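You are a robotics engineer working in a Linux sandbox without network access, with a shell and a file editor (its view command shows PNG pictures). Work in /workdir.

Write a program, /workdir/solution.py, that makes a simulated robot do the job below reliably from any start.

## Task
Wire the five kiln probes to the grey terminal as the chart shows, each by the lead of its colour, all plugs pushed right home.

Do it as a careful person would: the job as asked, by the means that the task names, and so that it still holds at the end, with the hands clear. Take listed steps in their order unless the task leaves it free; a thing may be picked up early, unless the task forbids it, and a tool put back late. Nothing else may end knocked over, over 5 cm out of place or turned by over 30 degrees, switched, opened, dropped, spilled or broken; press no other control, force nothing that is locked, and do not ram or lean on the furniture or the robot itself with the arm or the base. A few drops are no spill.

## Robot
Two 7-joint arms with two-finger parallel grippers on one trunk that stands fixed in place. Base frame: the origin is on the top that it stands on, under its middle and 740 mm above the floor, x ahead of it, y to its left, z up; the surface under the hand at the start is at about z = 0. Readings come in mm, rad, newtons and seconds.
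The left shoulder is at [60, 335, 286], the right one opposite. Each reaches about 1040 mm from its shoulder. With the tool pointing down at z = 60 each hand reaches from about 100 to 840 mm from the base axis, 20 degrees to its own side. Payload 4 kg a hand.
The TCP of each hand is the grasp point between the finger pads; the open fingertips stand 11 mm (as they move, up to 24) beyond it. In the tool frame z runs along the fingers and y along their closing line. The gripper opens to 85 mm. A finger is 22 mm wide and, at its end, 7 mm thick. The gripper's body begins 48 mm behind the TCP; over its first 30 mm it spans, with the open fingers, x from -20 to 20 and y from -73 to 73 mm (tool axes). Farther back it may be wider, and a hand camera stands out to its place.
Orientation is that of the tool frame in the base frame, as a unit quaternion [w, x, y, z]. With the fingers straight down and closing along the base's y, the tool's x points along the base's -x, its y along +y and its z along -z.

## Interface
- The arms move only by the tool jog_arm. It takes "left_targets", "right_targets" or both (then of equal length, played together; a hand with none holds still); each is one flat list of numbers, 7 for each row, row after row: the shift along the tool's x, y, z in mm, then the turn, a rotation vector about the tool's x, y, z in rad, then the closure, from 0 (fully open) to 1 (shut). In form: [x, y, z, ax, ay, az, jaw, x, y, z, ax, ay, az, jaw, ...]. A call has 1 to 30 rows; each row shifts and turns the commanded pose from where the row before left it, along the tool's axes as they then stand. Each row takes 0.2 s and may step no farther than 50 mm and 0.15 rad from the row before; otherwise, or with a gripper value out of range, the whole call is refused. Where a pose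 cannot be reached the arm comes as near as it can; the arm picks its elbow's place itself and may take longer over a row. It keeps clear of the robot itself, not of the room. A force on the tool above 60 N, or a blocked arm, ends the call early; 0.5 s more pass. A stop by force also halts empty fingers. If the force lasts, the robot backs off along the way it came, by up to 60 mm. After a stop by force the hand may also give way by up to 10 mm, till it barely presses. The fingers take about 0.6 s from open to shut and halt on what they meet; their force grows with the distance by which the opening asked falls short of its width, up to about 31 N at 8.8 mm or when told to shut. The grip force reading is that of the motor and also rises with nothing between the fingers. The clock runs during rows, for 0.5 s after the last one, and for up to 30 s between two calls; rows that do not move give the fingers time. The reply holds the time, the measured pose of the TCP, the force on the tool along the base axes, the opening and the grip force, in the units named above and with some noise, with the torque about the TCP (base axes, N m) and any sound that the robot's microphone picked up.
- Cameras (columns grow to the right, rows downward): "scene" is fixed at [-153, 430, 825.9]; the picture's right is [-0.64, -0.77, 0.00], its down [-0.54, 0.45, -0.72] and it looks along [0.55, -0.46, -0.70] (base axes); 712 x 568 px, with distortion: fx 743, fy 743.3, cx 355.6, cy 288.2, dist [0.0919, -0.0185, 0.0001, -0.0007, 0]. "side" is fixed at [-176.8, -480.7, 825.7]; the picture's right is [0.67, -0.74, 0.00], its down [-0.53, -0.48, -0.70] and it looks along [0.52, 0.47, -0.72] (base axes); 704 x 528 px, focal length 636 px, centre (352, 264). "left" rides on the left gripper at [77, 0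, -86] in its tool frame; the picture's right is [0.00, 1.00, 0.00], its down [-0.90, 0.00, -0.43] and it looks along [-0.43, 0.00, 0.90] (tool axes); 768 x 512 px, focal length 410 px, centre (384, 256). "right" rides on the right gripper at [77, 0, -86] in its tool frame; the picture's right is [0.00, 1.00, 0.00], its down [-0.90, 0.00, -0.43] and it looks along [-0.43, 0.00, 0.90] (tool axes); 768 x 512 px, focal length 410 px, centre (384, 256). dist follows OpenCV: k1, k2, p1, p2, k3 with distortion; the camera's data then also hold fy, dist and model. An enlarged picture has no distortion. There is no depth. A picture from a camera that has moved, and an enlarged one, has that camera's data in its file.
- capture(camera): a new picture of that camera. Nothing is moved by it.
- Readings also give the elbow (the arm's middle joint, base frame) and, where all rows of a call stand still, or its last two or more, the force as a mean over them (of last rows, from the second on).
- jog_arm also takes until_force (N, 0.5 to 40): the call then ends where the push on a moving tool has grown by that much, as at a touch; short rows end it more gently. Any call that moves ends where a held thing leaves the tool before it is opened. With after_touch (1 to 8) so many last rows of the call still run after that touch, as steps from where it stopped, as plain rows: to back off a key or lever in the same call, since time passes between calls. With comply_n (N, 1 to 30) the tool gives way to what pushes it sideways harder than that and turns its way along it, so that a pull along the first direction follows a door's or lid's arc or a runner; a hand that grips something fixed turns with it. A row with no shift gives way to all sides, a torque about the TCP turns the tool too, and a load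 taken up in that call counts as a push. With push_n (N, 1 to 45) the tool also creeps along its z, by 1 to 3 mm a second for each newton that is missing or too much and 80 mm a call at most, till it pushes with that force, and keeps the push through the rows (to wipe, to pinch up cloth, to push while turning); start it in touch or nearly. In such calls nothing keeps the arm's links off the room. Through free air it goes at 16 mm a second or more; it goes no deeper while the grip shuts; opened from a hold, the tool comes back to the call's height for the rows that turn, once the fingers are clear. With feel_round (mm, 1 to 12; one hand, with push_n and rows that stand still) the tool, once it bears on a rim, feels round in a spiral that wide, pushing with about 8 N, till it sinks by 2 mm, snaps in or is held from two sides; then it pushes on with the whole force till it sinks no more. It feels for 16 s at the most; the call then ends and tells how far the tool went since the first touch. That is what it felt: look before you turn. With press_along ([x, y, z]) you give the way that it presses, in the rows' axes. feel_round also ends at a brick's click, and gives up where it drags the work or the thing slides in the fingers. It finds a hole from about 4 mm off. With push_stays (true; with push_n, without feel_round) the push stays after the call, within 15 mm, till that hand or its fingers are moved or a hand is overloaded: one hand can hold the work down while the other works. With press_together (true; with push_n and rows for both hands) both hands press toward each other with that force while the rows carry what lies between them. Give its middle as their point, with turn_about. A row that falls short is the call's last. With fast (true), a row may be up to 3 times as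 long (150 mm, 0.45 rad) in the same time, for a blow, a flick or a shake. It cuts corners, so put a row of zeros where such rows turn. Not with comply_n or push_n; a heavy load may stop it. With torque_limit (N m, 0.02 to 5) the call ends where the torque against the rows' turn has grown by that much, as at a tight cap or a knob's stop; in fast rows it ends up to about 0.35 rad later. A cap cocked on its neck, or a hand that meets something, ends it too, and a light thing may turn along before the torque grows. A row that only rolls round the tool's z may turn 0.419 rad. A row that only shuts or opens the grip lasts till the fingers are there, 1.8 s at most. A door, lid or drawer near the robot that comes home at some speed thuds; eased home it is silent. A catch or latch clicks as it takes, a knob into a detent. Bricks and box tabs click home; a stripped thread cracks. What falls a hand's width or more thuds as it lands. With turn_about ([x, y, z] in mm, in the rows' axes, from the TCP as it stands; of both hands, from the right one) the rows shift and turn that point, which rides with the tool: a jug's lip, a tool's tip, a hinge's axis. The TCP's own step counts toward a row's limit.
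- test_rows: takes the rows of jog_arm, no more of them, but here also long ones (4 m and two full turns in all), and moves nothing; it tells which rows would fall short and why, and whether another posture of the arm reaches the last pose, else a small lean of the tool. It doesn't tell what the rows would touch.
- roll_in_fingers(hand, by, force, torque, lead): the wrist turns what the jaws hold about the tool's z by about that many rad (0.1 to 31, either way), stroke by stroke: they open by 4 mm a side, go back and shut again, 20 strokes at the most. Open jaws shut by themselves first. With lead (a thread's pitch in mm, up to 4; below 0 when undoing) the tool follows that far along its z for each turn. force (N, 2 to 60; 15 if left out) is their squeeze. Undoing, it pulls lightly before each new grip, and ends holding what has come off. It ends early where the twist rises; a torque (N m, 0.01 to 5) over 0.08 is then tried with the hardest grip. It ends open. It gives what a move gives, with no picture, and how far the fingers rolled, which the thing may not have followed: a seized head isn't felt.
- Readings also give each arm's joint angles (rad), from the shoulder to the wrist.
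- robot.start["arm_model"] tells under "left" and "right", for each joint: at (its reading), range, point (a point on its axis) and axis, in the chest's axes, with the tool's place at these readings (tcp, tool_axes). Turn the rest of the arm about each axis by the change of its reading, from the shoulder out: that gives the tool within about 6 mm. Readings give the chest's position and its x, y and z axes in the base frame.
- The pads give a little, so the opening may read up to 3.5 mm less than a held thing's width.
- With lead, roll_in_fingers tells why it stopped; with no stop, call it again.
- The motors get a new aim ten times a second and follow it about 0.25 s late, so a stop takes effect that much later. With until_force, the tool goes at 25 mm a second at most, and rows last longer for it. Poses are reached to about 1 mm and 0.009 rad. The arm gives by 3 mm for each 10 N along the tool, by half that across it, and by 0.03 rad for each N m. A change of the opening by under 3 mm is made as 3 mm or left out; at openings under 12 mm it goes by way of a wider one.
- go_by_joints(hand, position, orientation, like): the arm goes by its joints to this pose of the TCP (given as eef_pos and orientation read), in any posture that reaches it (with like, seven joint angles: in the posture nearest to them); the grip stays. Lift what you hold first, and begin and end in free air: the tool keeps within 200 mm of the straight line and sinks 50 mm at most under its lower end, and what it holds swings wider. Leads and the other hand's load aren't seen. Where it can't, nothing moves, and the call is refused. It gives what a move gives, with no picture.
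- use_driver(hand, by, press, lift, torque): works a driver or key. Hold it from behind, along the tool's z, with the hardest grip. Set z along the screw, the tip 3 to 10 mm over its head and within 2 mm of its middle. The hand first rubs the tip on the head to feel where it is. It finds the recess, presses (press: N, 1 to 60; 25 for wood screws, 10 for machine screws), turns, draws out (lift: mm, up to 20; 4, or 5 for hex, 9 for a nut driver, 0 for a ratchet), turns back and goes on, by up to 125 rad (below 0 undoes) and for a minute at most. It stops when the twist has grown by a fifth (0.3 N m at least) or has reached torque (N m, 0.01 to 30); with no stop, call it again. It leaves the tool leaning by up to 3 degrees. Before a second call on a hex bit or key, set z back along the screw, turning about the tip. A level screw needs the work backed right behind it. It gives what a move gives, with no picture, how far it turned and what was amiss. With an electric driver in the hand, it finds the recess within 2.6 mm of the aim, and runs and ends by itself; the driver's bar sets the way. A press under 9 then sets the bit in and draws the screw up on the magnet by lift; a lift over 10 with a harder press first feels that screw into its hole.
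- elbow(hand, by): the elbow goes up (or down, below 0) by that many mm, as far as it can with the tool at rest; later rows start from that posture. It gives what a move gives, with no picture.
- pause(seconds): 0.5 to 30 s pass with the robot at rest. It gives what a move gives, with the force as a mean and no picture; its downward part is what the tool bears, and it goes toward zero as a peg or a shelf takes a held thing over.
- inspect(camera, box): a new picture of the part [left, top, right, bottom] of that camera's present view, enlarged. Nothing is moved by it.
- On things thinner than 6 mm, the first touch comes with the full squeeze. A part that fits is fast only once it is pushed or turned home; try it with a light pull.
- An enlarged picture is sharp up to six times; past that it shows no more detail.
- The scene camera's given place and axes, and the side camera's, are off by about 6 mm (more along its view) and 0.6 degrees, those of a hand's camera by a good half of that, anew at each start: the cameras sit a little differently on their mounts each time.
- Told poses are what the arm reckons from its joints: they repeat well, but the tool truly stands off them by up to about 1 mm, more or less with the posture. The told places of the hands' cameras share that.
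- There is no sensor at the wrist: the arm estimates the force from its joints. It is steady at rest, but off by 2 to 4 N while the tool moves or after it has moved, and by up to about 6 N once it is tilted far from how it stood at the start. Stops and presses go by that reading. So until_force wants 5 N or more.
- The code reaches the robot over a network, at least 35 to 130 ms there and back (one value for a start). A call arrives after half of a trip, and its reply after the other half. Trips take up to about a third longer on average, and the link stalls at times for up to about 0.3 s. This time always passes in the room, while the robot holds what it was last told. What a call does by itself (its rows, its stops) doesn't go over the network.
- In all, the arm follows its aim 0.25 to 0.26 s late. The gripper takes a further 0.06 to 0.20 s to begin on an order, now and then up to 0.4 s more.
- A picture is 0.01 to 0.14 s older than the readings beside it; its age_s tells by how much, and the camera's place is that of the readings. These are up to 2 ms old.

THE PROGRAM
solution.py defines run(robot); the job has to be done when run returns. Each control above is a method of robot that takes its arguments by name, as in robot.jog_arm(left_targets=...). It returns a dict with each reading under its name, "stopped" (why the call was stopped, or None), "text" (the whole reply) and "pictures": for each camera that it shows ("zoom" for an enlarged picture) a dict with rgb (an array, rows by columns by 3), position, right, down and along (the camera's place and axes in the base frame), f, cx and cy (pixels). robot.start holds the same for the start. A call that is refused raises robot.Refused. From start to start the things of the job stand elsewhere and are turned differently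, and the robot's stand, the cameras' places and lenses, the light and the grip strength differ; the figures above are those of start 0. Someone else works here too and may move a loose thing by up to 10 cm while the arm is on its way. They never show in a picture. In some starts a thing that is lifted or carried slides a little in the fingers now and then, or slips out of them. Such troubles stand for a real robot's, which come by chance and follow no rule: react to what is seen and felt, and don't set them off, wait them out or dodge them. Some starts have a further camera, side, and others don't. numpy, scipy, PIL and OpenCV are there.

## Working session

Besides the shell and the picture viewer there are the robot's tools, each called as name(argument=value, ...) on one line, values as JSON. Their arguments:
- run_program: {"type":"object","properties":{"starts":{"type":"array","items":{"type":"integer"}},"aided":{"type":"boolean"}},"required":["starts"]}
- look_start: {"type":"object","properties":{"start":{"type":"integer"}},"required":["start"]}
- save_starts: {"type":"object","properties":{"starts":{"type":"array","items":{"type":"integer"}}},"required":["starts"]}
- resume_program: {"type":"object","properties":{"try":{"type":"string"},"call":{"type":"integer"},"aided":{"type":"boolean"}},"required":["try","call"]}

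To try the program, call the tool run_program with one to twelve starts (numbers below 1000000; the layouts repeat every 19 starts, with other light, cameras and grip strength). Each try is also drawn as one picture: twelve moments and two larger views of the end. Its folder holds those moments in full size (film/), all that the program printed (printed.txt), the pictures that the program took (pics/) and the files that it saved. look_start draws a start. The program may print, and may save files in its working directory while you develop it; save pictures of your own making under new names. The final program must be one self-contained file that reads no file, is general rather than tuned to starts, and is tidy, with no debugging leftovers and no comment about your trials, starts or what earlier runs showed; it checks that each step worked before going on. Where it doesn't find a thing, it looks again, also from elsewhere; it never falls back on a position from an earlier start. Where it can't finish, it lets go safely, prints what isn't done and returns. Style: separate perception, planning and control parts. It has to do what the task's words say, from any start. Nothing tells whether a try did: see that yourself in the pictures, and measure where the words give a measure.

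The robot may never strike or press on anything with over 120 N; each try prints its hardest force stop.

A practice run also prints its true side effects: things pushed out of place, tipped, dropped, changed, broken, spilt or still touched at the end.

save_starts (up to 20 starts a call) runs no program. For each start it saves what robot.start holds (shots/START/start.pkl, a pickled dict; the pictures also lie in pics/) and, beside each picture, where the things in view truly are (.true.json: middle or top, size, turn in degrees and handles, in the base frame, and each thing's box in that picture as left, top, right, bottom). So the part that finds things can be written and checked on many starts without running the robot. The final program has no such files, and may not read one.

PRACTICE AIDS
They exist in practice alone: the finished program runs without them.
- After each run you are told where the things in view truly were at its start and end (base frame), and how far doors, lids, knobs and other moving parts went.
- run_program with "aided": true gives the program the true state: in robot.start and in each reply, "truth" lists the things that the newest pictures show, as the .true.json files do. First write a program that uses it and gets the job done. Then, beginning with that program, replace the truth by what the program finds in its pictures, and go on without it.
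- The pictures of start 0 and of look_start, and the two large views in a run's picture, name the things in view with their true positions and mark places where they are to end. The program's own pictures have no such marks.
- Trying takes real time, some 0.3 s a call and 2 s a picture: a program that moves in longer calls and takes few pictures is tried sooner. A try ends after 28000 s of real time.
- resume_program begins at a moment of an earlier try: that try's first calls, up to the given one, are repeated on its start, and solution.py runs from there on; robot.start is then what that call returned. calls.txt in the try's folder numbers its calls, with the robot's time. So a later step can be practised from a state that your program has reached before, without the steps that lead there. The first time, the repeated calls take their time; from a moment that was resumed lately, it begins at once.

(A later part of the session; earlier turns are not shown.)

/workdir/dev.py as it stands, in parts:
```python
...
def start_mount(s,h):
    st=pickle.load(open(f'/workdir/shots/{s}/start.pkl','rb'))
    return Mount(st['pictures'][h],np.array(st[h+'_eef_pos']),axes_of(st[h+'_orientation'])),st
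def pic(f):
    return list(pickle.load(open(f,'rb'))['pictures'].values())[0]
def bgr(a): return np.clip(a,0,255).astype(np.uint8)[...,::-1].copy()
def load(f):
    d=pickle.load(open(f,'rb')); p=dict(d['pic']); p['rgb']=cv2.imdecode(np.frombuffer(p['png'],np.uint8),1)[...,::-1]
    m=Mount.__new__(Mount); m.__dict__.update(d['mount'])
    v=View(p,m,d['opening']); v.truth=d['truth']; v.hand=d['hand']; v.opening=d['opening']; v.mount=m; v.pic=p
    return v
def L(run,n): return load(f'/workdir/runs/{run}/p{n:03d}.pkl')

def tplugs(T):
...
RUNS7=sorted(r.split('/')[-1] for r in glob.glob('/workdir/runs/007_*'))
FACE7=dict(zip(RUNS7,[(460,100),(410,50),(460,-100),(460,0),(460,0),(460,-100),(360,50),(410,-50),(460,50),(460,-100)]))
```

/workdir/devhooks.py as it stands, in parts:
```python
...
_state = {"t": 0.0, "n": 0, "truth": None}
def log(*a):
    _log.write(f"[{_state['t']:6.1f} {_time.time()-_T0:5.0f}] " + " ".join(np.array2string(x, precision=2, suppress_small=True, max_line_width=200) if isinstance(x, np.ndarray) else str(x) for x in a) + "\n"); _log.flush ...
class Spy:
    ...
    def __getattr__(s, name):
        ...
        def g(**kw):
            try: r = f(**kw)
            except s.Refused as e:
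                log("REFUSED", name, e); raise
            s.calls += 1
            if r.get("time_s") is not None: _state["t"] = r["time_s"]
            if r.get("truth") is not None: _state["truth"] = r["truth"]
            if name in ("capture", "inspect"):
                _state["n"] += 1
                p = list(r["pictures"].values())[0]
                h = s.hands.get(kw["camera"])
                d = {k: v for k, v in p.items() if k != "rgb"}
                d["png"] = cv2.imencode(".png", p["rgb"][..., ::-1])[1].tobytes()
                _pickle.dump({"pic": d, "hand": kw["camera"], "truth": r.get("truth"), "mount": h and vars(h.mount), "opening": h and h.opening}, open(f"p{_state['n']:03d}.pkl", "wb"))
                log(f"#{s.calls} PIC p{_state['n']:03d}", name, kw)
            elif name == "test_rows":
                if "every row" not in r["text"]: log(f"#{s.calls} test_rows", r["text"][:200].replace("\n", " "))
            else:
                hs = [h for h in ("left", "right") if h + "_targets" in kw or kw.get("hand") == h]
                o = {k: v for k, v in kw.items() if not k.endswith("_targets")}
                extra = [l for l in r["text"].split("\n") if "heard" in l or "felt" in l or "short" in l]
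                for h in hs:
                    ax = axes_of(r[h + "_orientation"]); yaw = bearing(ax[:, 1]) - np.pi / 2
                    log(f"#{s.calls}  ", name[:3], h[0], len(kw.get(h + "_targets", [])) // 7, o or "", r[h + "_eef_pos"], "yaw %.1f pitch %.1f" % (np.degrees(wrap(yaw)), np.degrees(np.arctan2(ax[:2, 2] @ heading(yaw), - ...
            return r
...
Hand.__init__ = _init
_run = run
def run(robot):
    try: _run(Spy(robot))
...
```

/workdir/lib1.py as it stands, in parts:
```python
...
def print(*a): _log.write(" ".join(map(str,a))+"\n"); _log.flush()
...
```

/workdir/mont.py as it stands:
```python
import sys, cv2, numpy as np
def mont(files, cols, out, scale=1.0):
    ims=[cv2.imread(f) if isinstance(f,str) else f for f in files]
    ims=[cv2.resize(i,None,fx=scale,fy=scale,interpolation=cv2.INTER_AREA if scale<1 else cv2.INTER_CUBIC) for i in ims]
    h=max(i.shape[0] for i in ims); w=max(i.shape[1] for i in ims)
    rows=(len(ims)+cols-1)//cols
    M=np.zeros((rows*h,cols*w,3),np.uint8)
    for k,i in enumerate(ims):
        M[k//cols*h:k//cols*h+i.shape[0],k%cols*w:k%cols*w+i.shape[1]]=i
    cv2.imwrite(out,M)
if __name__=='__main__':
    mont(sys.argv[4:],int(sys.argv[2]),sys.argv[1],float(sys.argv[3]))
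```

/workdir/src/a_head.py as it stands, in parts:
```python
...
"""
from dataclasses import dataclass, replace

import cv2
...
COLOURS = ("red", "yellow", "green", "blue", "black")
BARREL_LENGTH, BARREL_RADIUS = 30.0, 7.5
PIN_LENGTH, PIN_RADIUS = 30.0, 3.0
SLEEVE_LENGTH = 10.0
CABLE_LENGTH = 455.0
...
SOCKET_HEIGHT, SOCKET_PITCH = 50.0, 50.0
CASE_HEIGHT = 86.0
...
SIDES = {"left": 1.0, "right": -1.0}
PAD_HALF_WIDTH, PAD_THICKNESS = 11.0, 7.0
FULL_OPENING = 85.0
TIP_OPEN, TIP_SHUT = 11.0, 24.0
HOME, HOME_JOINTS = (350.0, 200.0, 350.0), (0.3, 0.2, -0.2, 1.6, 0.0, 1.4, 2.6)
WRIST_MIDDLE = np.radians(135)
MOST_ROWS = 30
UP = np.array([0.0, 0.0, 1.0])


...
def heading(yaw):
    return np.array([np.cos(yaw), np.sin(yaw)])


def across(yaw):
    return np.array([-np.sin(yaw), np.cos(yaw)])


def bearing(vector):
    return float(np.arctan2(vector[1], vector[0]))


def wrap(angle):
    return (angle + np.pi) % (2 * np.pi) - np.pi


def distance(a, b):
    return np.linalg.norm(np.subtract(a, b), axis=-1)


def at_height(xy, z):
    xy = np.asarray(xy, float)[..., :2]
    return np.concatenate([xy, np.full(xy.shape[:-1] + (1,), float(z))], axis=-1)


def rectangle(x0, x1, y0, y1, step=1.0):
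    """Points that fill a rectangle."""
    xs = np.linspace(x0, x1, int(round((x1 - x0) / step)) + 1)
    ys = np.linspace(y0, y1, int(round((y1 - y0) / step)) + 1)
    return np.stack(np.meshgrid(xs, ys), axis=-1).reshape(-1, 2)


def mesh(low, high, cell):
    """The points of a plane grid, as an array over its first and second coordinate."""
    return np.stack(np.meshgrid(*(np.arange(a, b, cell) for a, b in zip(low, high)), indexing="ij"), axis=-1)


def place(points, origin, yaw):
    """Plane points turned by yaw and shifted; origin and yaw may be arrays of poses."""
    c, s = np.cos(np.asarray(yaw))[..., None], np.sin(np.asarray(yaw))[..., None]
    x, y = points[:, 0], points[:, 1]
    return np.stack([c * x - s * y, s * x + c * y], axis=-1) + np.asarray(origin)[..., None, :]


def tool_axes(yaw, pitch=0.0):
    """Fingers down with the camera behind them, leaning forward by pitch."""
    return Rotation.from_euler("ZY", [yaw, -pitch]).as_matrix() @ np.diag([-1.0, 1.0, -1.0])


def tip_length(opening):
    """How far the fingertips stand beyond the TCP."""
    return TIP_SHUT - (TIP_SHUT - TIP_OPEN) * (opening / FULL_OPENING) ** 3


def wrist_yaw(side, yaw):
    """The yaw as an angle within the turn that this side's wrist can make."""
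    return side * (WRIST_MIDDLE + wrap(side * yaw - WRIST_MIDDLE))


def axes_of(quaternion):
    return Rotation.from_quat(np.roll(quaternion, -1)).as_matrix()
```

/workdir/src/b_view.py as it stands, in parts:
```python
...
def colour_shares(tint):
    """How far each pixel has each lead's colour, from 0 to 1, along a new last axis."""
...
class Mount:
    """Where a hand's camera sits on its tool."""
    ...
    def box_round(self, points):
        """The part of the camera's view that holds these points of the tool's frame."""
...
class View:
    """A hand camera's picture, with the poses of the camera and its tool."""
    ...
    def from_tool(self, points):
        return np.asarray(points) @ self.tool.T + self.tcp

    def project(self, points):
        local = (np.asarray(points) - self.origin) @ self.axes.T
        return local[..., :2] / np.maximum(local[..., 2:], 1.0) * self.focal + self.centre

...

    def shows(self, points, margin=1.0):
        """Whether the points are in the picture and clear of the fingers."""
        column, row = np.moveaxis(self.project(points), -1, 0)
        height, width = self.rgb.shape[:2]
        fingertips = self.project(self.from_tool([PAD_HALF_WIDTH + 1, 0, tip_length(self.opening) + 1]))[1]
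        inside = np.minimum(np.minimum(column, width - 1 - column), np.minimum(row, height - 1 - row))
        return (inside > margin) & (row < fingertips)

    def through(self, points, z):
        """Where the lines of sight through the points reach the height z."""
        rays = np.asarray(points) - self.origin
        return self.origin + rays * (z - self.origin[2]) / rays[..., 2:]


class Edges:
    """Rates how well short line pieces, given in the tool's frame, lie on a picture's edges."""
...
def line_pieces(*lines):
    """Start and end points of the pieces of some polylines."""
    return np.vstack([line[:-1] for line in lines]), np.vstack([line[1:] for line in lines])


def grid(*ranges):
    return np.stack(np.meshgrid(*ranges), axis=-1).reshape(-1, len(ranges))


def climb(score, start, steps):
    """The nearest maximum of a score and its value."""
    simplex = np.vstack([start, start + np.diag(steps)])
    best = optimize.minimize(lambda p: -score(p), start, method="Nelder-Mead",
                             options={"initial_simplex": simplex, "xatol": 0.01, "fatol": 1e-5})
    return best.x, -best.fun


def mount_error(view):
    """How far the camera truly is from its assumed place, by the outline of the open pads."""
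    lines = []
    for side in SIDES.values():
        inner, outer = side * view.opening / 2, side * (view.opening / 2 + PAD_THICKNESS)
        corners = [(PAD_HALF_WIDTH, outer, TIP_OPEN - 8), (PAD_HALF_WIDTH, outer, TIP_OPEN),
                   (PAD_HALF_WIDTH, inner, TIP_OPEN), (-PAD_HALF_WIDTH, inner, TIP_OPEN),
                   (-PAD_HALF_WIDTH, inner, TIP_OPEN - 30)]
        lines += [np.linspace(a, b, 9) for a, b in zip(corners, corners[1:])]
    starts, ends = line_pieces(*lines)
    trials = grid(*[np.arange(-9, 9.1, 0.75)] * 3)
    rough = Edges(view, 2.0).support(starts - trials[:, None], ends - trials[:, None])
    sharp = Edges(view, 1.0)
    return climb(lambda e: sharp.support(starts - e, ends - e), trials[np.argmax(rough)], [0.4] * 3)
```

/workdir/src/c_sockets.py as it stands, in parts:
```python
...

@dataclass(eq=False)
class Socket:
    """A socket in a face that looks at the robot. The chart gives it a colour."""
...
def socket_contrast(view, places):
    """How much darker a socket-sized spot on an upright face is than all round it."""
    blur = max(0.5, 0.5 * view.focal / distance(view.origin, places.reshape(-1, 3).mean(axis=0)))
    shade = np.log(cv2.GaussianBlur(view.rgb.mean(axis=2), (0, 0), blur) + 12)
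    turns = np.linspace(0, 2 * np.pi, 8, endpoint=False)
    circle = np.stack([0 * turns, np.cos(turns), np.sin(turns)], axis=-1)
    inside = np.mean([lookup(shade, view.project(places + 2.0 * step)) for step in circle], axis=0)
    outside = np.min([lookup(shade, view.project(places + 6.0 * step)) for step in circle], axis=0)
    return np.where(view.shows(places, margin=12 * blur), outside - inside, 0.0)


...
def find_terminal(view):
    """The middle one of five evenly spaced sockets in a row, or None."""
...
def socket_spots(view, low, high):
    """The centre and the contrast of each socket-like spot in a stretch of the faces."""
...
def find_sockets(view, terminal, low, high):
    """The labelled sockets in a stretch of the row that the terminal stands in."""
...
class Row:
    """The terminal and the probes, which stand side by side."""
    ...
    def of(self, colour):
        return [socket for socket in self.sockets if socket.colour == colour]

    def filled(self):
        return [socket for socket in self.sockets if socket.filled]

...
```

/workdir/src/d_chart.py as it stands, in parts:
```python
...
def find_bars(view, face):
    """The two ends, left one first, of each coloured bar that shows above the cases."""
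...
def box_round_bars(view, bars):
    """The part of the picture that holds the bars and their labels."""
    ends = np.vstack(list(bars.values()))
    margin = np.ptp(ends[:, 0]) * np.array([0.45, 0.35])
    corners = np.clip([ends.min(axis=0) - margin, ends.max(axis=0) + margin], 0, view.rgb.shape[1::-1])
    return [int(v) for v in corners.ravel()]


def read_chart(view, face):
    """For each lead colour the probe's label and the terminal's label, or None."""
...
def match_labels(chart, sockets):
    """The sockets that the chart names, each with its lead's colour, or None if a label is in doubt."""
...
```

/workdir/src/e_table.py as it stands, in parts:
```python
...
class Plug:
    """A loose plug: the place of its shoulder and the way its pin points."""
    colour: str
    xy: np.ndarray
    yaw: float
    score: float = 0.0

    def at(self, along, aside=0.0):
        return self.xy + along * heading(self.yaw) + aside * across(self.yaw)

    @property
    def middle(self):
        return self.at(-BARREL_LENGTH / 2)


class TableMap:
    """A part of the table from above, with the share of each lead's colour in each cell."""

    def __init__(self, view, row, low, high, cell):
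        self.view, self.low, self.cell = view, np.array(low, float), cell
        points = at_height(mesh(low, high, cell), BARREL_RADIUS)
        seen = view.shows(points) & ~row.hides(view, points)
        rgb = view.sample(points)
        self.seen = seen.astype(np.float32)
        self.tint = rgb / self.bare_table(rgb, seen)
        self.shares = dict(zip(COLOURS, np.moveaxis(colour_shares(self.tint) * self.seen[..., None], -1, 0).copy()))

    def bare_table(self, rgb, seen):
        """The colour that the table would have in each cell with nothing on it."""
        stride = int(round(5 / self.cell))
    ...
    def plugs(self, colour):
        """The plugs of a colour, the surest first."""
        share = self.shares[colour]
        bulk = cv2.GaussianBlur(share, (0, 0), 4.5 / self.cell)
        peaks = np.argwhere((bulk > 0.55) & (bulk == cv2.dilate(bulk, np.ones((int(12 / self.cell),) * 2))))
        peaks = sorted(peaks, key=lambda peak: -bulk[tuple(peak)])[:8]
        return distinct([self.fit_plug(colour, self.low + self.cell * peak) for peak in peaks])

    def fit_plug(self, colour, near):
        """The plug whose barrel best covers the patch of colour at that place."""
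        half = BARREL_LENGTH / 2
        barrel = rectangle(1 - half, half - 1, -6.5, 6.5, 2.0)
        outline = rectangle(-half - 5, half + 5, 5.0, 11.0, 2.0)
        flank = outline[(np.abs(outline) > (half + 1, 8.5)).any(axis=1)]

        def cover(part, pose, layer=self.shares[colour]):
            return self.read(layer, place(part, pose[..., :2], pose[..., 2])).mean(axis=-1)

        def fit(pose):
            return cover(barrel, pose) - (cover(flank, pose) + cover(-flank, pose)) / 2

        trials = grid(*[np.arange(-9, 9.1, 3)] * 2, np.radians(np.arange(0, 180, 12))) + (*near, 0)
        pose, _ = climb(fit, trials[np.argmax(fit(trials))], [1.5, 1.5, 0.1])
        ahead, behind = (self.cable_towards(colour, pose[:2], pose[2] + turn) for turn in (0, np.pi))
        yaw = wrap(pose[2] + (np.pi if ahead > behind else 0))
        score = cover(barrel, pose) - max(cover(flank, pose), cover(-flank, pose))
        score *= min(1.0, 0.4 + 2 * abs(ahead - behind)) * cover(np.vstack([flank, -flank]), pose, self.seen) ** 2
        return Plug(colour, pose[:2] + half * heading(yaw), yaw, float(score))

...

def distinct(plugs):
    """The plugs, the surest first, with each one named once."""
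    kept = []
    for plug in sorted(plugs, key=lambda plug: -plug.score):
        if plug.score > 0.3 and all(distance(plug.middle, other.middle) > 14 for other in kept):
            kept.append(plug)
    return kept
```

View /workdir/view/m1.png

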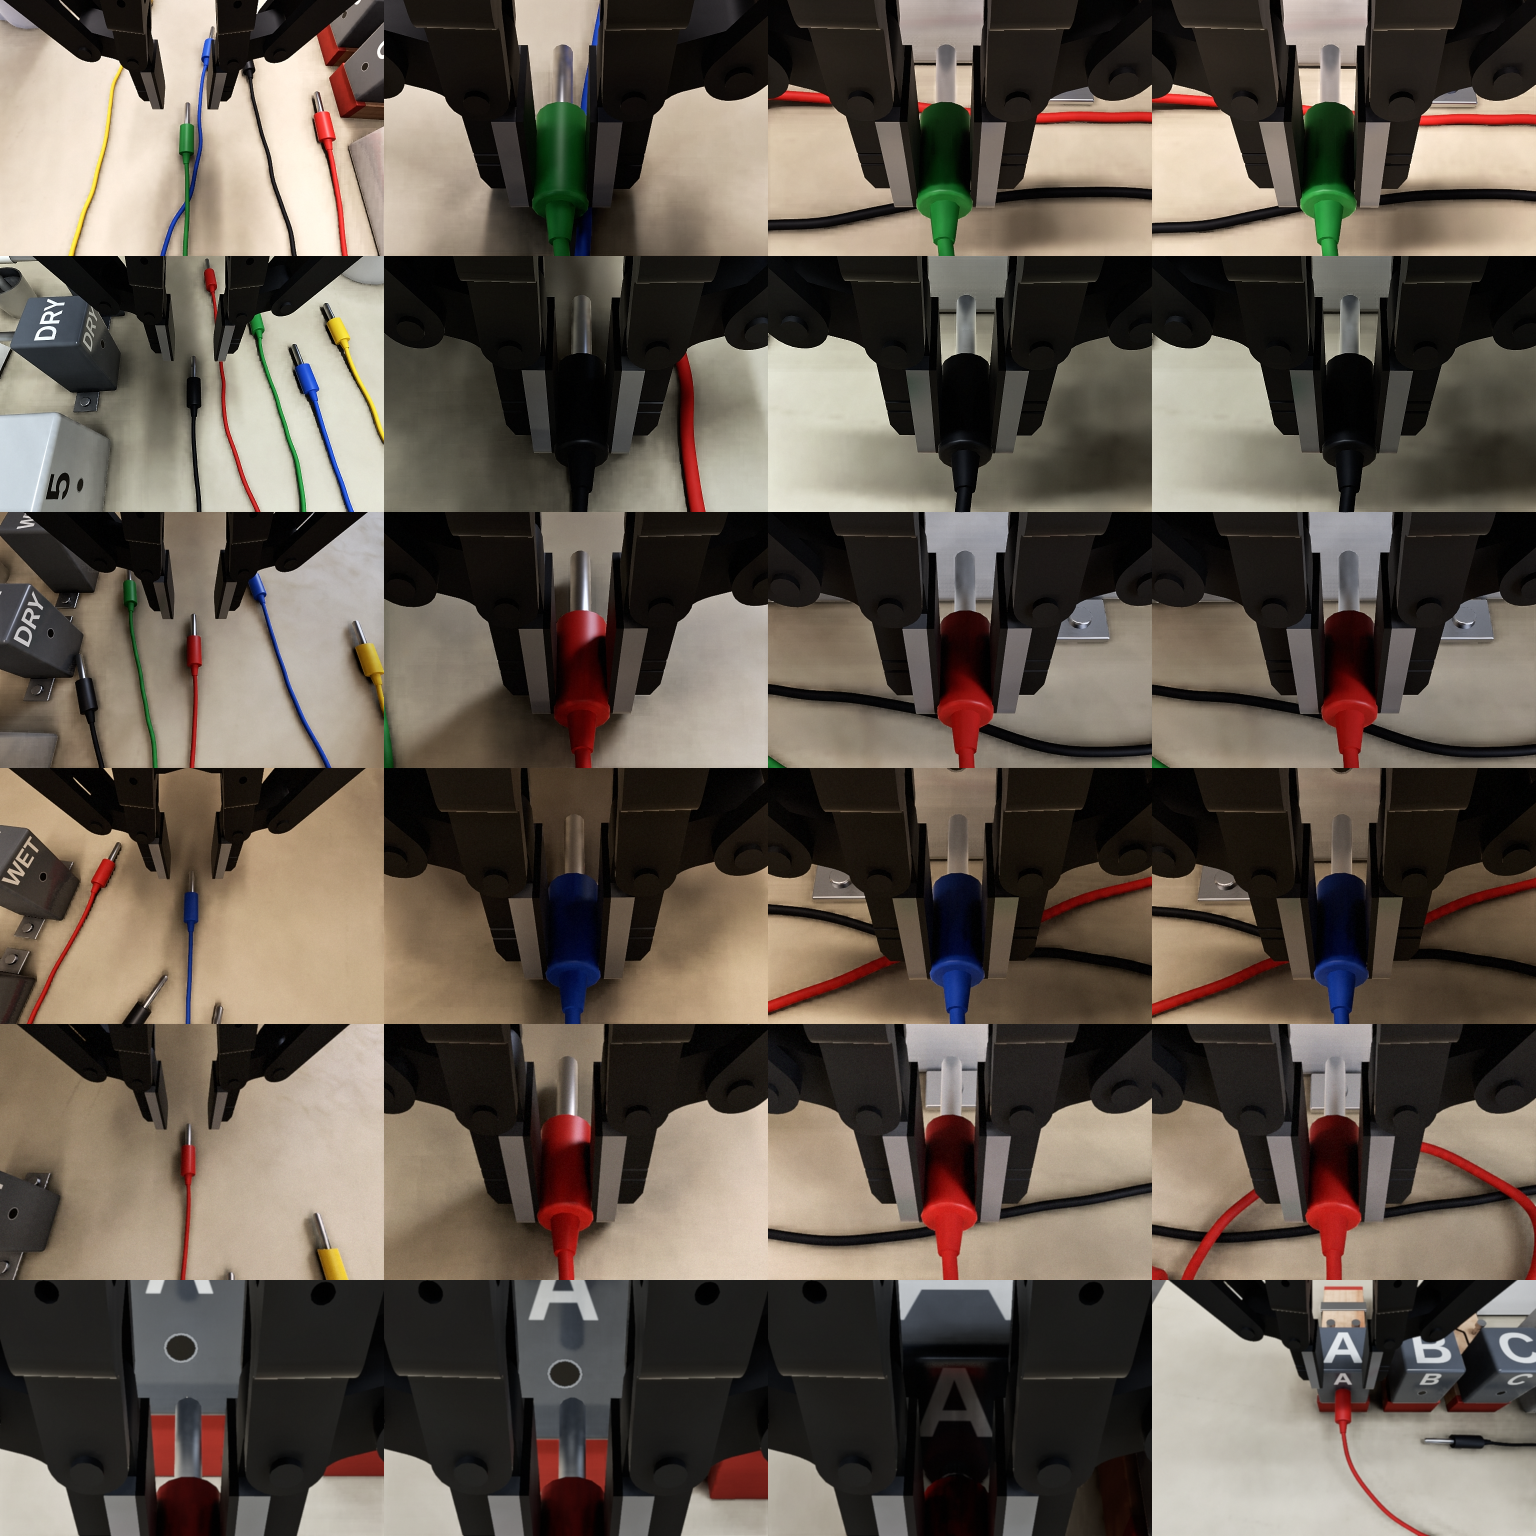

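```bash
cd /workdir && cat > src/f_held.py <<'E'
# ---------------------------------------------------------------------------
# Perception: the plug in the hand
# ---------------------------------------------------------------------------

@dataclass
class Hold:
    """How a plug sits in the pads: its shoulder ahead of and below the TCP, and its pin's rise."""
    ahead: float
    below: float
    rise: float = 0.0
    support: float = 0.0

    def in_tool(self, points):
        """The tool-frame places of points given along, beside and above the plug's shoulder."""
        return held_points(np.array([self.ahead, self.below, self.rise]), np.asarray(points, float))


def held_points(holds, points):
    forward, upward = np.moveaxis(place(points[:, ::2], holds[..., :2] * (1, -1), holds[..., 2]), -1, 0)
    return np.stack([-forward, np.broadcast_to(points[:, 1], forward.shape), -upward], axis=-1)


def plug_outline():
    """Pieces of the edges that a held plug shows to the camera behind it."""
    def arc(along, radius, first, last, count=9):
        turns = np.radians(np.linspace(first, last, count))
        return np.stack([along + 0 * turns, radius * np.sin(turns), radius * np.cos(turns)], axis=-1)

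    tip = PIN_LENGTH - PIN_RADIUS
    turns = np.radians(np.linspace(-80, 80, 11))
    nose = np.stack([0.7 * np.cos(turns), np.sin(turns), 0.7 * np.cos(turns)], axis=-1) * PIN_RADIUS + (tip, 0, 0)
    rear, neck = -BARREL_LENGTH, -BARREL_LENGTH - SLEEVE_LENGTH
    lines = [nose, arc(0, BARREL_RADIUS, -60, 60, 13), arc(rear, BARREL_RADIUS, -135, 135, 19)]
    for side in SIDES.values():
        lines.append(np.linspace((9, side * PIN_RADIUS, 0), (tip, side * PIN_RADIUS, 0), 5))
        lines.append(np.linspace((rear - 4, side * 3.6, 0), (neck, side * 3.0, 0), 4))
    return line_pieces(*lines)


def find_hold(view, expected):
    """Fits the plug's outline to an enlarged picture of the pads."""
    starts, ends = plug_outline()
    usual = np.array([expected.ahead, expected.below, expected.rise])

    def rating(edges, holds):
        strain = (((holds - usual) / (12, 5, 0.3)) ** 2).sum(axis=-1)
        return edges.support(held_points(holds, starts), held_points(holds, ends)) - 0.05 * np.sqrt(strain + 0.1)

    rough, sharp = Edges(view, 3.0), Edges(view, 1.5)
    trials = usual + grid(np.arange(-14, 12.1, 0.5), np.arange(-5, 5.1, 1.0), np.radians(np.arange(-15, 30.1, 1.5)))
    seeds = trials[np.argsort(-rating(rough, trials))[:40:8]]
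    best, support = max((climb(lambda hold: rating(sharp, hold), seed, [0.4, 0.4, 0.01]) for seed in seeds),
                        key=lambda result: result[1])
    return Hold(*best, support)


E
cat > t3.py <<'E'
from dev import *
np.set_printoptions(precision=2,suppress=True,linewidth=200)
ims=[]
for s in (1,3,4,5,8):
    rel=[l for l in open(f'runs/006_start{s}/log.txt') if l.startswith('REL grasp') or l.startswith('REL down')]
    h='left' if s==1 else 'right'
    m,st=start_mount(s,h); m.error,_=mount_error(View(st['pictures'][h],m,st[h+'_opening']))
    for k in range(4):
        v=View(pic(f'runs/006_start{s}/in{k}.pkl'),m,15); t=time.time()
        H=find_hold(v,Hold(17,19))
        print(s,k,np.array([H.ahead,H.below,np.degrees(H.rise),H.support]),round(time.time()-t,2),rel[k][:42].strip())
        if k in(0,2):
            im=bgr(255*(v.rgb/255)**0.6)
            a,b=[v.project(v.from_tool(H.in_tool(x))) for x in plug_outline()]
            for p,q in zip(a,b): cv2.circle(im,tuple(np.round((p+q)/2).astype(int)),1,(255,0,255),-1)
            ims.append(im[::-1,::-1][:,234:534])
mont(ims,5,'view/m1.png',1.1)
E
python3 t3.py
```

```text
1 0 [17.73 22.5  -0.47  0.54] 0.29 REL grasp [-12.7   0.5  19.4] -5.0 89 [294
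1 1 [17.94 22.4  -1.66  0.59] 0.28 REL down [-12.5   0.2  19.5] -100.0 88 [38
1 2 [17.9  22.36 -1.71  0.6 ] 0.28 REL down [-12.6   0.1  20.2] -98.0 89 [382
1 3 [17.95 22.38 -1.7   0.61] 0.28 REL down [-12.2   0.   19.8] -98.0 89 [382
3 0 [17.2  22.09  1.56  0.55] 0.27 REL grasp [-11.5   0.2  18. ] -2.0 90 [328
3 1 [17.72 22.61  1.59  0.6 ] 0.29 REL down [-10.9   0.   18.8] 90.0 90 [327.
3 2 [17.58 22.44  1.49  0.59] 0.38 REL down [-11.2  -0.1  18.1] 90.0 90 [327.
3 3 [17.56 22.43  1.55  0.61] 0.27 REL down [-11.   -0.2  18.3] 90.0 90 [327.
4 0 [17.72 22.13  0.38  0.5 ] 0.29 REL grasp [-12.3   1.1  19.2] 180.0 90 [34
4 1 [17.42 22.03  1.25  0.63] 0.28 REL down [-12.9  -0.8  18. ] -91.0 90 [397
4 2 [17.6  21.96  0.33  0.64] 0.28 REL down [-12.7  -0.4  18.7] -91.0 90 [397
4 3 [17.34 21.93  1.21  0.63] 0.28 REL down [-12.6   0.2  18.1] -91.0 90 [397
5 0 [18.48 21.67 -0.01  0.52] 0.29 REL grasp [-13.   -1.2  19.6] -172.0 90 [3
5 1 [18.65 21.8  -0.2   0.58] 0.28 REL down [-12.4   0.1  18.9] -91.0 90 [396
5 2 [18.55 21.69 -0.22  0.58] 0.28 REL down [-12.2  -0.1  18.6] -90.0 90 [396
5 3 [18.51 21.66 -0.29  0.58] 0.29 REL down [-12.   -0.2  18.8] -92.0 90 [396
8 0 [18.16 20.7   0.21  0.55] 0.28 REL grasp [-12.3  -0.7  18.2] 178.0 90 [33
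8 1 [17.33 20.54 -2.25  0.57] 0.29 REL down [-12.2  -0.3  18.6] -92.0 90 [374
8 2 [17.32 20.74 -2.53  0.57] 0.29 REL down [-12.3  -0.7  18.9] -93.0 90 [374
8 3 [17.5  20.61 -1.77  0.56] 0.29 REL down [-12.2  -0.1  18.9] -93.0 90 [374
```

View /workdir/view/m1.png

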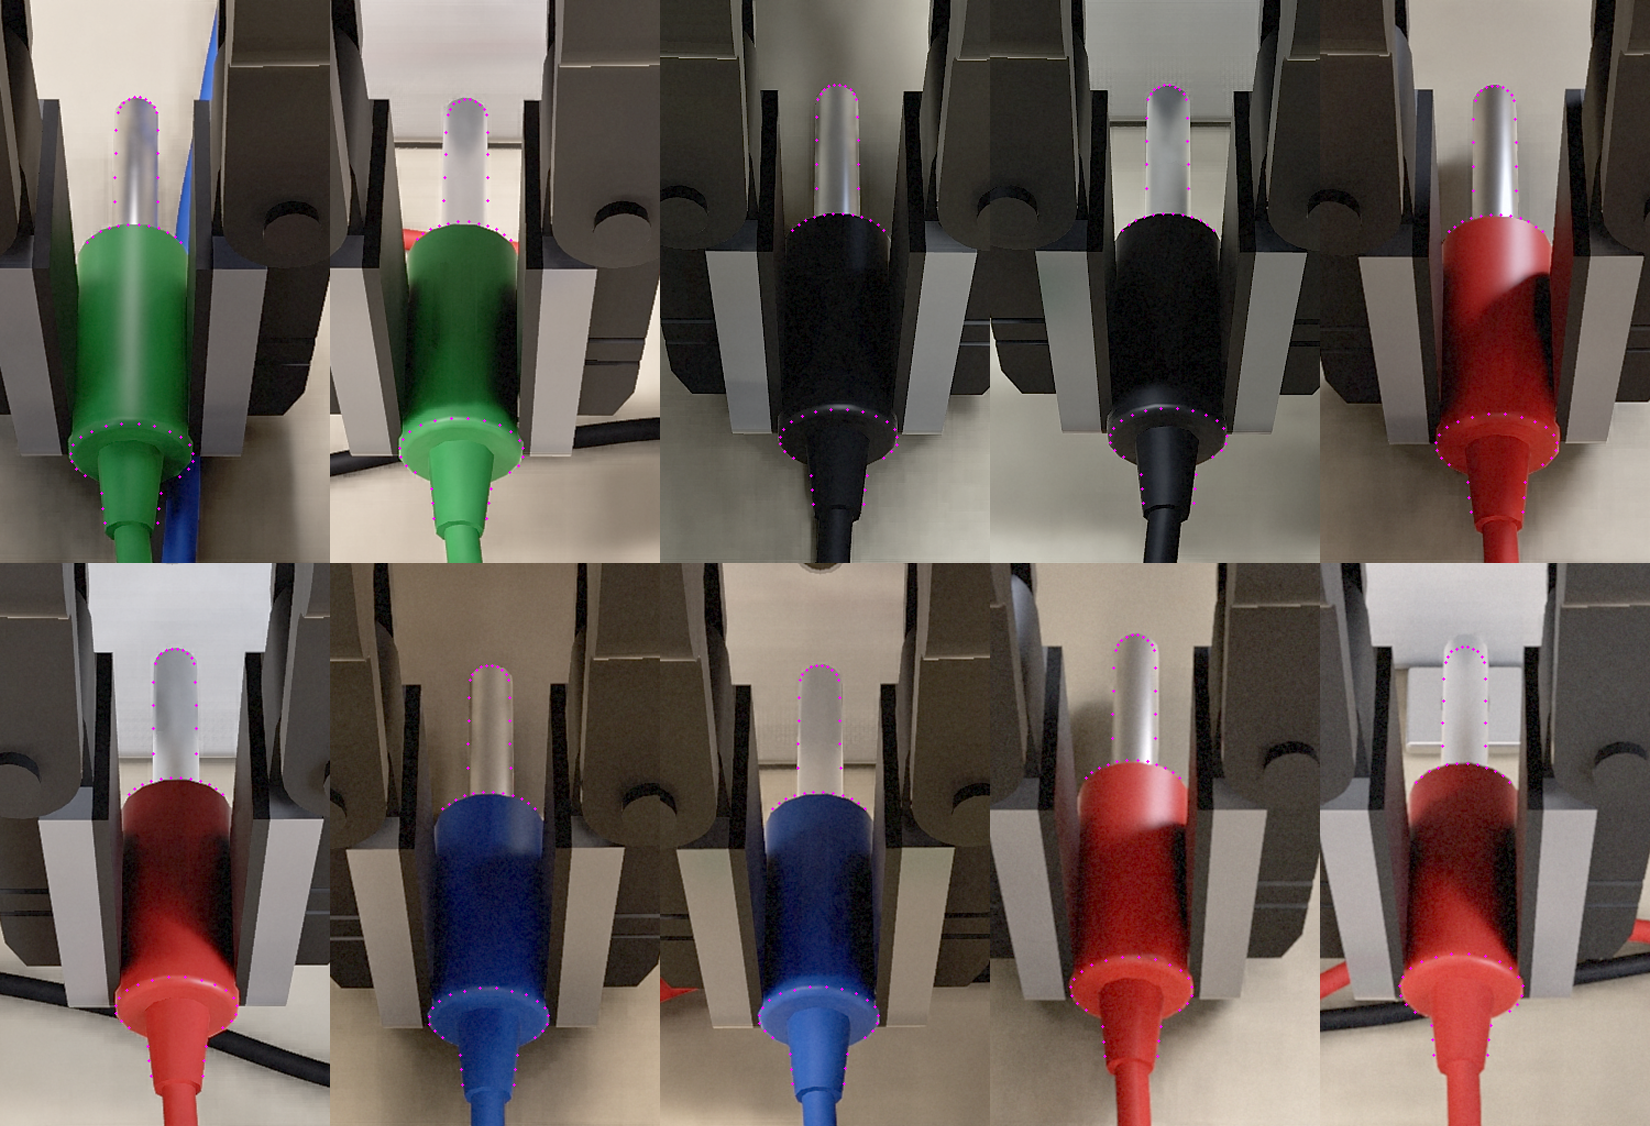

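```bash
cd /workdir && cat > t4.py <<'E'
from dev import *
np.set_printoptions(precision=2,suppress=True,linewidth=200)
class FakeRow:
    def __init__(s,x): s.x=x
    def hides(s,v,p): return p[...,0]>s.x-4
def LV(r,n,d):
    v=L(r,n); v.mount.error=v.mount.error+d; w=View(v.pic,v.mount,v.opening); w.truth=v.truth; return w
for d in ([0,0,0],[-1.1,0,-2.4],[0,0,-3]):
    d=np.array(d,float); print('delta',d)
    X=[];P=[]
    for r in RUNS7:
        f,ty=FACE7[r]
        for n,ks in ((8,(1,2)),(9,(4,7)),(11,(-1,-2))):
            v=LV(r,n,d)
            for k in ks:
                sp=socket_spots(v,(f-12,ty+50*k-12),(f+12,ty+50*k+12))
                if sp: X.append([ty+50*k-v.origin[1],*(sp[0][0]-(f,ty+50*k))])
    X=np.array(X); print(' sockets x err',X[:,1].mean().round(2),X[:,1].std().round(2),'y scale %',(100*np.polyfit(X[:,0],X[:,2],1)[0]).round(2))
    for s in (1,3,4,5,8):
        rel=[l for l in open(f'runs/006_start{s}/log.txt') if l.startswith('REL grasp') or l.startswith('REL down')]
        tr=np.mean([[float(x) for x in l.split('[')[1].split(']')[0].split()] for l in rel],0)
        h='left' if s==1 else 'right'
        m,st=start_mount(s,h); m.error=mount_error(View(st['pictures'][h],m,st[h+'_opening']))[0]+d
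        H=find_hold(View(pic(f'runs/006_start{s}/in1.pkl'),m,15),Hold(17,19))
        r=pickle.load(open(f'runs/006_start{s}/pre.pkl','rb')); v=View(list(r['pictures'].values())[0],m,27)
        tm=TableMap(v,FakeRow(500),v.tcp[:2]-110,v.tcp[:2]+110,0.5)
        name,c,dd=min(tplugs(r['truth']),key=lambda t:distance(t[1][:2],v.tcp[:2]))
        p=min(tm.plugs(name),key=lambda p:distance(p.xy,c[:2])); e=p.xy-c[:2]-5*dd
        print('  hold err',np.array([H.ahead+tr[0]-5,H.below-tr[2],np.degrees(H.rise)]),'close look err',np.array([e@dd,e@across(bearing(dd)),np.degrees(wrap(p.yaw-bearing(dd))),p.score]),name)
E
python3 t4.py
```

```text
delta [0. 0. 0.]
 sockets x err -2.42 1.63 y scale % -1.07
  hold err [ 0.44  2.68 -1.66] close look err [1.21 1.14 8.79 0.92] green
  hold err [1.57 4.31 1.59] close look err [-1.37  0.35 -0.55  0.95] black
  hold err [-0.2   3.53  1.25] close look err [-1.77  0.07  1.43  0.92] red
  hold err [ 1.25  2.82 -0.2 ] close look err [-1.28 -1.02  0.24  1.  ] blue
  hold err [ 0.08  1.89 -2.25] close look err [0.53 0.11 0.31 0.95] red
delta [-1.1  0.  -2.4]
 sockets x err 0.08 1.64 y scale % -0.1
  hold err [ 1.56  0.3  -1.67] close look err [2.92 1.82 9.47 0.94] green
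  hold err [2.82 2.07 1.68] close look err [0.55 0.54 0.13 0.92] black
  hold err [1.25 1.29 0.4 ] close look err [ 0.73 -0.05  1.17  0.92] red
  hold err [ 2.48  0.58 -0.12] close look err [ 1.03 -0.93  0.12  1.  ] blue
  hold err [ 1.07 -0.6  -2.33] close look err [2.54 0.04 0.2  0.95] red
delta [ 0.  0. -3.]
 sockets x err -1.09 1.65 y scale % -0.05
  hold err [ 0.54 -0.19 -1.59] close look err [2.1  1.67 9.35 0.95] green
  hold err [1.7  1.47 1.66] close look err [-0.55  0.92  1.74  0.94] black
  hold err [0.16 0.94 1.47] close look err [ 0.01 -0.09  1.12  0.92] red
  hold err [ 1.5   0.1  -0.06] close look err [ 0.17 -0.92  0.33  1.  ] blue
  hold err [ 0.56 -0.56 -2.  ] close look err [ 1.45 -0.4  -0.82  0.95] red
```

```bash
cd /workdir && python3 - <<'E'
p='/workdir/src/a_head.py'; s=open(p).read()
s=s.replace("TIP_OPEN, TIP_SHUT = 11.0, 24.0\n","TIP_OPEN, TIP_SHUT, OPEN_PAD_END = 11.0, 24.0, 8.0\nSHOULDER, WRIST_LENGTH, WRIST_REACH = (60.0, 335.0, 286.0), 310.0, (260.0, 715.0)\n")
s=s.replace("WRIST_MIDDLE = np.radians(135)\n","WRIST_MIDDLE, WRIST_SWING = np.radians(135), np.radians(155)\n")
s=s.replace("UP = np.array([0.0, 0.0, 1.0])\n","FORWARD, UP = np.array([1.0, 0.0, 0.0]), np.array([0.0, 0.0, 1.0])\n")
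open(p,'w').write(s)

p='/workdir/src/b_view.py'; s=open(p).read()
a=s.index("    def shows("); b=s.index("    def through(")
s=s[:a]+'''    def frames(self, points, margin=1.0):
        """Whether the points are in the picture."""
        pixels = self.project(points)
        return ((pixels > margin) & (pixels < np.subtract(self.rgb.shape[1::-1], 1 + margin))).all(axis=-1)

    def shows(self, points):
        """Whether the points are in the picture and clear of the fingers."""
        fingertips = self.project(self.from_tool([PAD_HALF_WIDTH, 0, tip_length(self.opening)]))
        return self.frames(points) & (self.project(points)[..., 1] < fingertips[1])

'''+s[b:]
a=s.index("def mount_error(")
s=s[:a]+'''def mount_error(views):
    """How far a camera truly is from its assumed place, by the outline of the open pads."""
    lines = []
    for side in SIDES.values():
        inner, outer = side * FULL_OPENING / 2, side * (FULL_OPENING / 2 + PAD_THICKNESS)
        corners = [(PAD_HALF_WIDTH, outer, -8), (PAD_HALF_WIDTH, outer, 0), (PAD_HALF_WIDTH, inner, 0),
                   (-PAD_HALF_WIDTH, inner, 0), (-PAD_HALF_WIDTH, inner, -30)]
        lines += [np.linspace(a, b, 9) + OPEN_PAD_END * UP for a, b in zip(corners, corners[1:])]
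    starts, ends = line_pieces(*lines)

    def rating(all_edges, errors):
        return sum(edges.support(starts - errors[..., None, :], ends - errors[..., None, :]) for edges in all_edges)

    rough, sharp = ([Edges(view, blur) for view in views] for blur in (2.0, 1.0))
    trials = grid(*[np.arange(-12, 12.1, 0.8)] * 3)
    return climb(lambda error: rating(sharp, error), trials[np.argmax(rating(rough, trials))], [0.4] * 3)[0]


'''
open(p,'w').write(s)
p='/workdir/src/c_sockets.py'; s=open(p).read()
s=s.replace("view.shows(places, margin=12 * blur)","view.frames(places, margin=12 * blur)")
open(p,'w').write(s)

p='/workdir/src/e_table.py'; s=open(p).read()
s=s.replace('''    def __init__(self, view, row, low, high, cell):
        self.view, self.low, self.cell = view, np.array(low, float), cell
        points = at_height(mesh(low, high, cell), BARREL_RADIUS)
        seen = view.shows(points) & ~row.hides(view, points)
''','''    def __init__(self, view, low, high, cell, hides=None, level=BARREL_RADIUS):
        self.low, self.cell = np.array(low, float), cell
        points = at_height(mesh(low, high, cell), level)
        seen = view.shows(points) & ~(hides(view, points) if hides else np.False_)
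''')
s=s.replace('''        self.tint = rgb / self.bare_table(rgb, seen)
        self.shares = dict(zip(COLOURS, np.moveaxis(colour_shares(self.tint) * self.seen[..., None], -1, 0).copy()))
''','''        shares = colour_shares(rgb / self.bare_table(rgb, seen)) * self.seen[..., None]
        self.shares = dict(zip(COLOURS, np.moveaxis(shares, -1, 0).copy()))
        self.clutter = shares.max(axis=-1)
''')
s=s.replace('''@dataclass
class Plug:''','''@dataclass(eq=False)
class Plug:''').replace('''    score: float = 0.0

''','''    score: float = 0.0
    table: "TableMap" = None

''').replace('''    @property
    def middle(self):
        return self.at(-BARREL_LENGTH / 2)
''','''    @property
    def middle(self):
        return self.at(-BARREL_LENGTH / 2)

    def spine(self):
        """Points along the plug and the raised start of its cable, and its radius at each."""
        along = np.arange(-BARREL_LENGTH - 25, PIN_LENGTH, 3.0)
        on_barrel = (along > 3 - BARREL_LENGTH) & (along < -3)
        return self.at(along[:, None]), np.where(on_barrel, BARREL_RADIUS, PIN_RADIUS)

    def cover(self, first, last):
        """How surely another cable lies across a stretch of the plug, from 0 to 1."""
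        along = np.arange(first, last)[:, None, None]
        points = self.at(along, np.linspace(-2.0, 2.0, 3)[:, None])
        on_barrel = (along[:, 0, 0] > 2 - BARREL_LENGTH) & (along[:, 0, 0] < -2)
        shares = [self.table.read(share, points).mean(axis=1) * (on_barrel if colour == "black" else 1)
                  for colour, share in self.table.shares.items() if colour != self.colour]
        return float(ndimage.uniform_filter1d(np.max(shares, axis=0), 3).max())
''')
s=s.replace("yaw, float(score))","yaw, float(score), self)").replace("plug.score > 0.3 ","plug.score > 0.35 ")
s=s.replace('''def distinct(''','''def barrel_ends(view, sockets, face):
    """For each socket, how far before the face a barrel of its colour ends, or None if none is there."""
    places = [socket.xy[1] for socket in sockets]
    table = TableMap(view, (face - 130, min(places) - 50), (face - 1, max(places) + 50), 0.5, level=SOCKET_HEIGHT)
    barrel = rectangle(1, 17, -6, 6)
    behind = rectangle(-6, -1, 5, 7)
    trials = grid(np.arange(-60, -20, 0.5), np.arange(-6, 6.1, 1.0))
    ends = []
    for socket in sockets:
        inside, left, right = (table.read(table.shares[socket.colour], trials[:, None] + part + (face, socket.xy[1]))
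                               .mean(axis=-1) for part in (barrel, behind, behind * (1, -1)))
        score = inside - (left + right) / 2
        ends.append(-trials[np.argmax(score), 0] if score.max() > 0.4 else None)
    return ends


def distinct(''')
open(p,'w').write(s)

p='/workdir/src/f_held.py'; s=open(p).read()
a=s.index("    def in_tool("); b=s.index("def held_points")
s=s[:a].rstrip()+"\n\n\n"+s[b:]
s=s.replace('''def held_points(holds, points):
''','''def held_points(holds, points):
    """The tool-frame places of points given along, beside and above a held plug's shoulder."""
''')
open(p,'w').write(s)
E
cat > src/g_plan.py <<'E'
# ---------------------------------------------------------------------------
# Planning
# ---------------------------------------------------------------------------

@dataclass(frozen=True)
class Grip:
    """A way to take a plug that lies on the table."""
    name: str
    along: float        # where on the plug the pads go
    depth: float        # how far beyond the TCP the plug's axis then is
    gap: float          # the opening on the way down
    widths: tuple       # between which openings the plug is truly held
    turns: tuple        # the tool's yaw against the plug's, in degrees
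    pitches: tuple      # the tool's lean, in degrees
    asides: tuple       # how far the pads may stand off the plug's axis
    slide: float        # how far to draw the plug along itself, out from under cables
    free: tuple         # the stretch of the plug that no cable may lie on
    cost: float


BY_BARREL = Grip("barrel", -17, 19.5, 24, (12.5, 16.5), (0, 180), (0,), (0,), -25, (-32, -2), 0.0)
BY_ENDS = Grip("ends", -15, 23.0, 42, (26, 32.5), (90, -90), (0, -20, -40), (0, -5, 5), 0, (-46, 16), 0.2)
BY_NECK = Grip("neck", -44, 19.5, 18, (0.5, 9), (0, 180), (0,), (0,), -70, (-58, -31), 0.6)
BY_PIN = Grip("pin", 16, 19.5, 18, (2, 8), (0, 180), (0,), (0,), 70, (2, 30), 0.7)
GRIPS = (BY_BARREL, BY_ENDS, BY_NECK, BY_PIN)
USUAL_HOLD = Hold(-BY_BARREL.along, BY_BARREL.depth)

TRAVEL_HEIGHT = 130.0
STANDOFF = 18.0
NEAR_FACE = 125.0


@dataclass
class Step:
    """One plug taken by one hand: into a socket, or with none, to a better place on the table."""
    hand: str
    plug: Plug
    grip: Grip
    turn: float
    pitch: float
    aside: float
    socket: Socket = None
    cost: float = 0.0

    @property
    def key(self):
        return self.plug.colour, self.grip.name, self.hand

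    def pose(self, slide=0.0):
        yaw = wrist_yaw(SIDES[self.hand], self.plug.yaw + self.turn)
        spot = at_height(self.plug.at(self.grip.along + slide, self.aside), BARREL_RADIUS)
        return np.array([*(spot - self.grip.depth * tool_axes(yaw, self.pitch)[:, 2]), yaw, self.pitch])


def lifted(pose, height=TRAVEL_HEIGHT):
    return np.array([pose[0], pose[1], max(pose[2], height), *pose[3:]])


def socket_pose(mouth, hold, gap):
    """The pose in which a held plug points at a socket, its pin's tip that far from it."""
    pitch = -np.sign(hold.rise) * max(abs(hold.rise) - np.radians(2), 0.0)
    tip = held_points(np.array([hold.ahead, hold.below, hold.rise]), np.array([[PIN_LENGTH, 0.0, 0.0]]))[0]
    return np.array([*(at_height(mouth, SOCKET_HEIGHT) - gap * FORWARD - tool_axes(0.0, pitch) @ tip), 0.0, pitch])


def wrist_offset(side, pose):
    return pose[:3] - WRIST_LENGTH * tool_axes(*pose[3:])[:, 2] - np.multiply(SHOULDER, (1, side, 1))


def in_reach(side, pose, margin=0.0):
    stretch = np.linalg.norm(wrist_offset(side, pose))
    return WRIST_REACH[0] + margin < stretch < WRIST_REACH[1] - margin and abs(side * pose[3] - WRIST_MIDDLE) < WRIST_SWING


def route(side, start, goal):
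    """Poses from start to goal, raised where the wrist would come too near to the shoulder."""
    poses = np.linspace(start, goal, 9)[1:]
    rises = np.zeros(len(poses))
    for k, pose in enumerate(poses[:-1]):
        offset = wrist_offset(side, pose)
        rises[k] = max(np.sqrt(max((WRIST_REACH[0] + 5) ** 2 - offset[:2] @ offset[:2], 0.0)) - max(offset[2], 0.0), 0.0)
    poses[:, 2] += rises
    return list(poses) if rises.any() else [np.array(goal, float)]


@lru_cache(maxsize=None)
def gripper_points(gap):
    """Points all through the fingers, the gripper's body and its camera, in the tool's frame."""
    tip, pad = tip_length(gap), gap / 2
    depths = (-100, -80, -65, -20, -15, tip - 6, tip)
    widths = (38, 22, 20, 19, 12, 11, 11)
    spans = (67, 67, 67, pad + 29, pad + 13, pad + 12.5, pad + PAD_THICKNESS)
    points = [at_height(rectangle(50, 105, -25, 25, 8), -60)]
    for z in np.arange(tip, depths[0], -6.0):
        width, span = np.interp(z, depths, widths), np.interp(z, depths, spans)
        points.append(at_height(rectangle(-width, width, -span, span, 8), z))
    return np.vstack(points)


def hits_row(row, pose, gap):
    """Whether the hand, come down to this pose, would meet a case or a plug in one."""
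    x, y, z = (gripper_points(gap) @ tool_axes(*pose[3:]).T + pose[:3]).T
    hit = (x > row.face - 3) & (y > row.ends[0]) & (y < row.ends[1]) & (z < CASE_HEIGHT + 4)
    for socket in row.filled():
        hit |= (x > row.face - 55) & (np.abs(y - socket.xy[1]) < 12) & (z < SOCKET_HEIGHT + 12)
    return hit.any()


def grip_risk(step, plugs, row):
    """A cost for what lies on the plug or where the fingers go; infinite if the grip can't be made."""
    plug, grip, pose = step.plug, step.grip, step.pose()
    if not in_reach(SIDES[step.hand], pose) or hits_row(row, pose, grip.gap):
        return np.inf
    pad = rectangle(-PAD_HALF_WIDTH, PAD_HALF_WIDTH, grip.widths[1] / 2 + 2, grip.gap / 2 + PAD_THICKNESS, 2.0)
    zone = place(np.vstack([pad, -pad]), plug.at(grip.along, step.aside), pose[3])
    risk = 4.0 * np.clip((plug.cover(*grip.free) - 0.3) / 0.3, 0, 1)
    for other in plugs:
        if 14 < distance(other.middle, plug.middle) < 150:
            spine, radii = other.spine()
            room = (distance(zone[:, None], spine) - radii).min(axis=0)
            tall = radii > PIN_RADIUS if grip is BY_ENDS else radii > 0
            risk += 3.0 * np.clip(1 - room[tall].min() / 3, 0, 1)
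    if grip is not BY_ENDS:
        hanging = any(distance(socket.xy, plug.middle) < 150 for socket in row.filled())
        risk += (5.0 if hanging else 1.5) * plug.table.read(plug.table.clutter, zone).mean()
    return risk


def can_slide(step, row):
    pose = step.pose(step.grip.slide)
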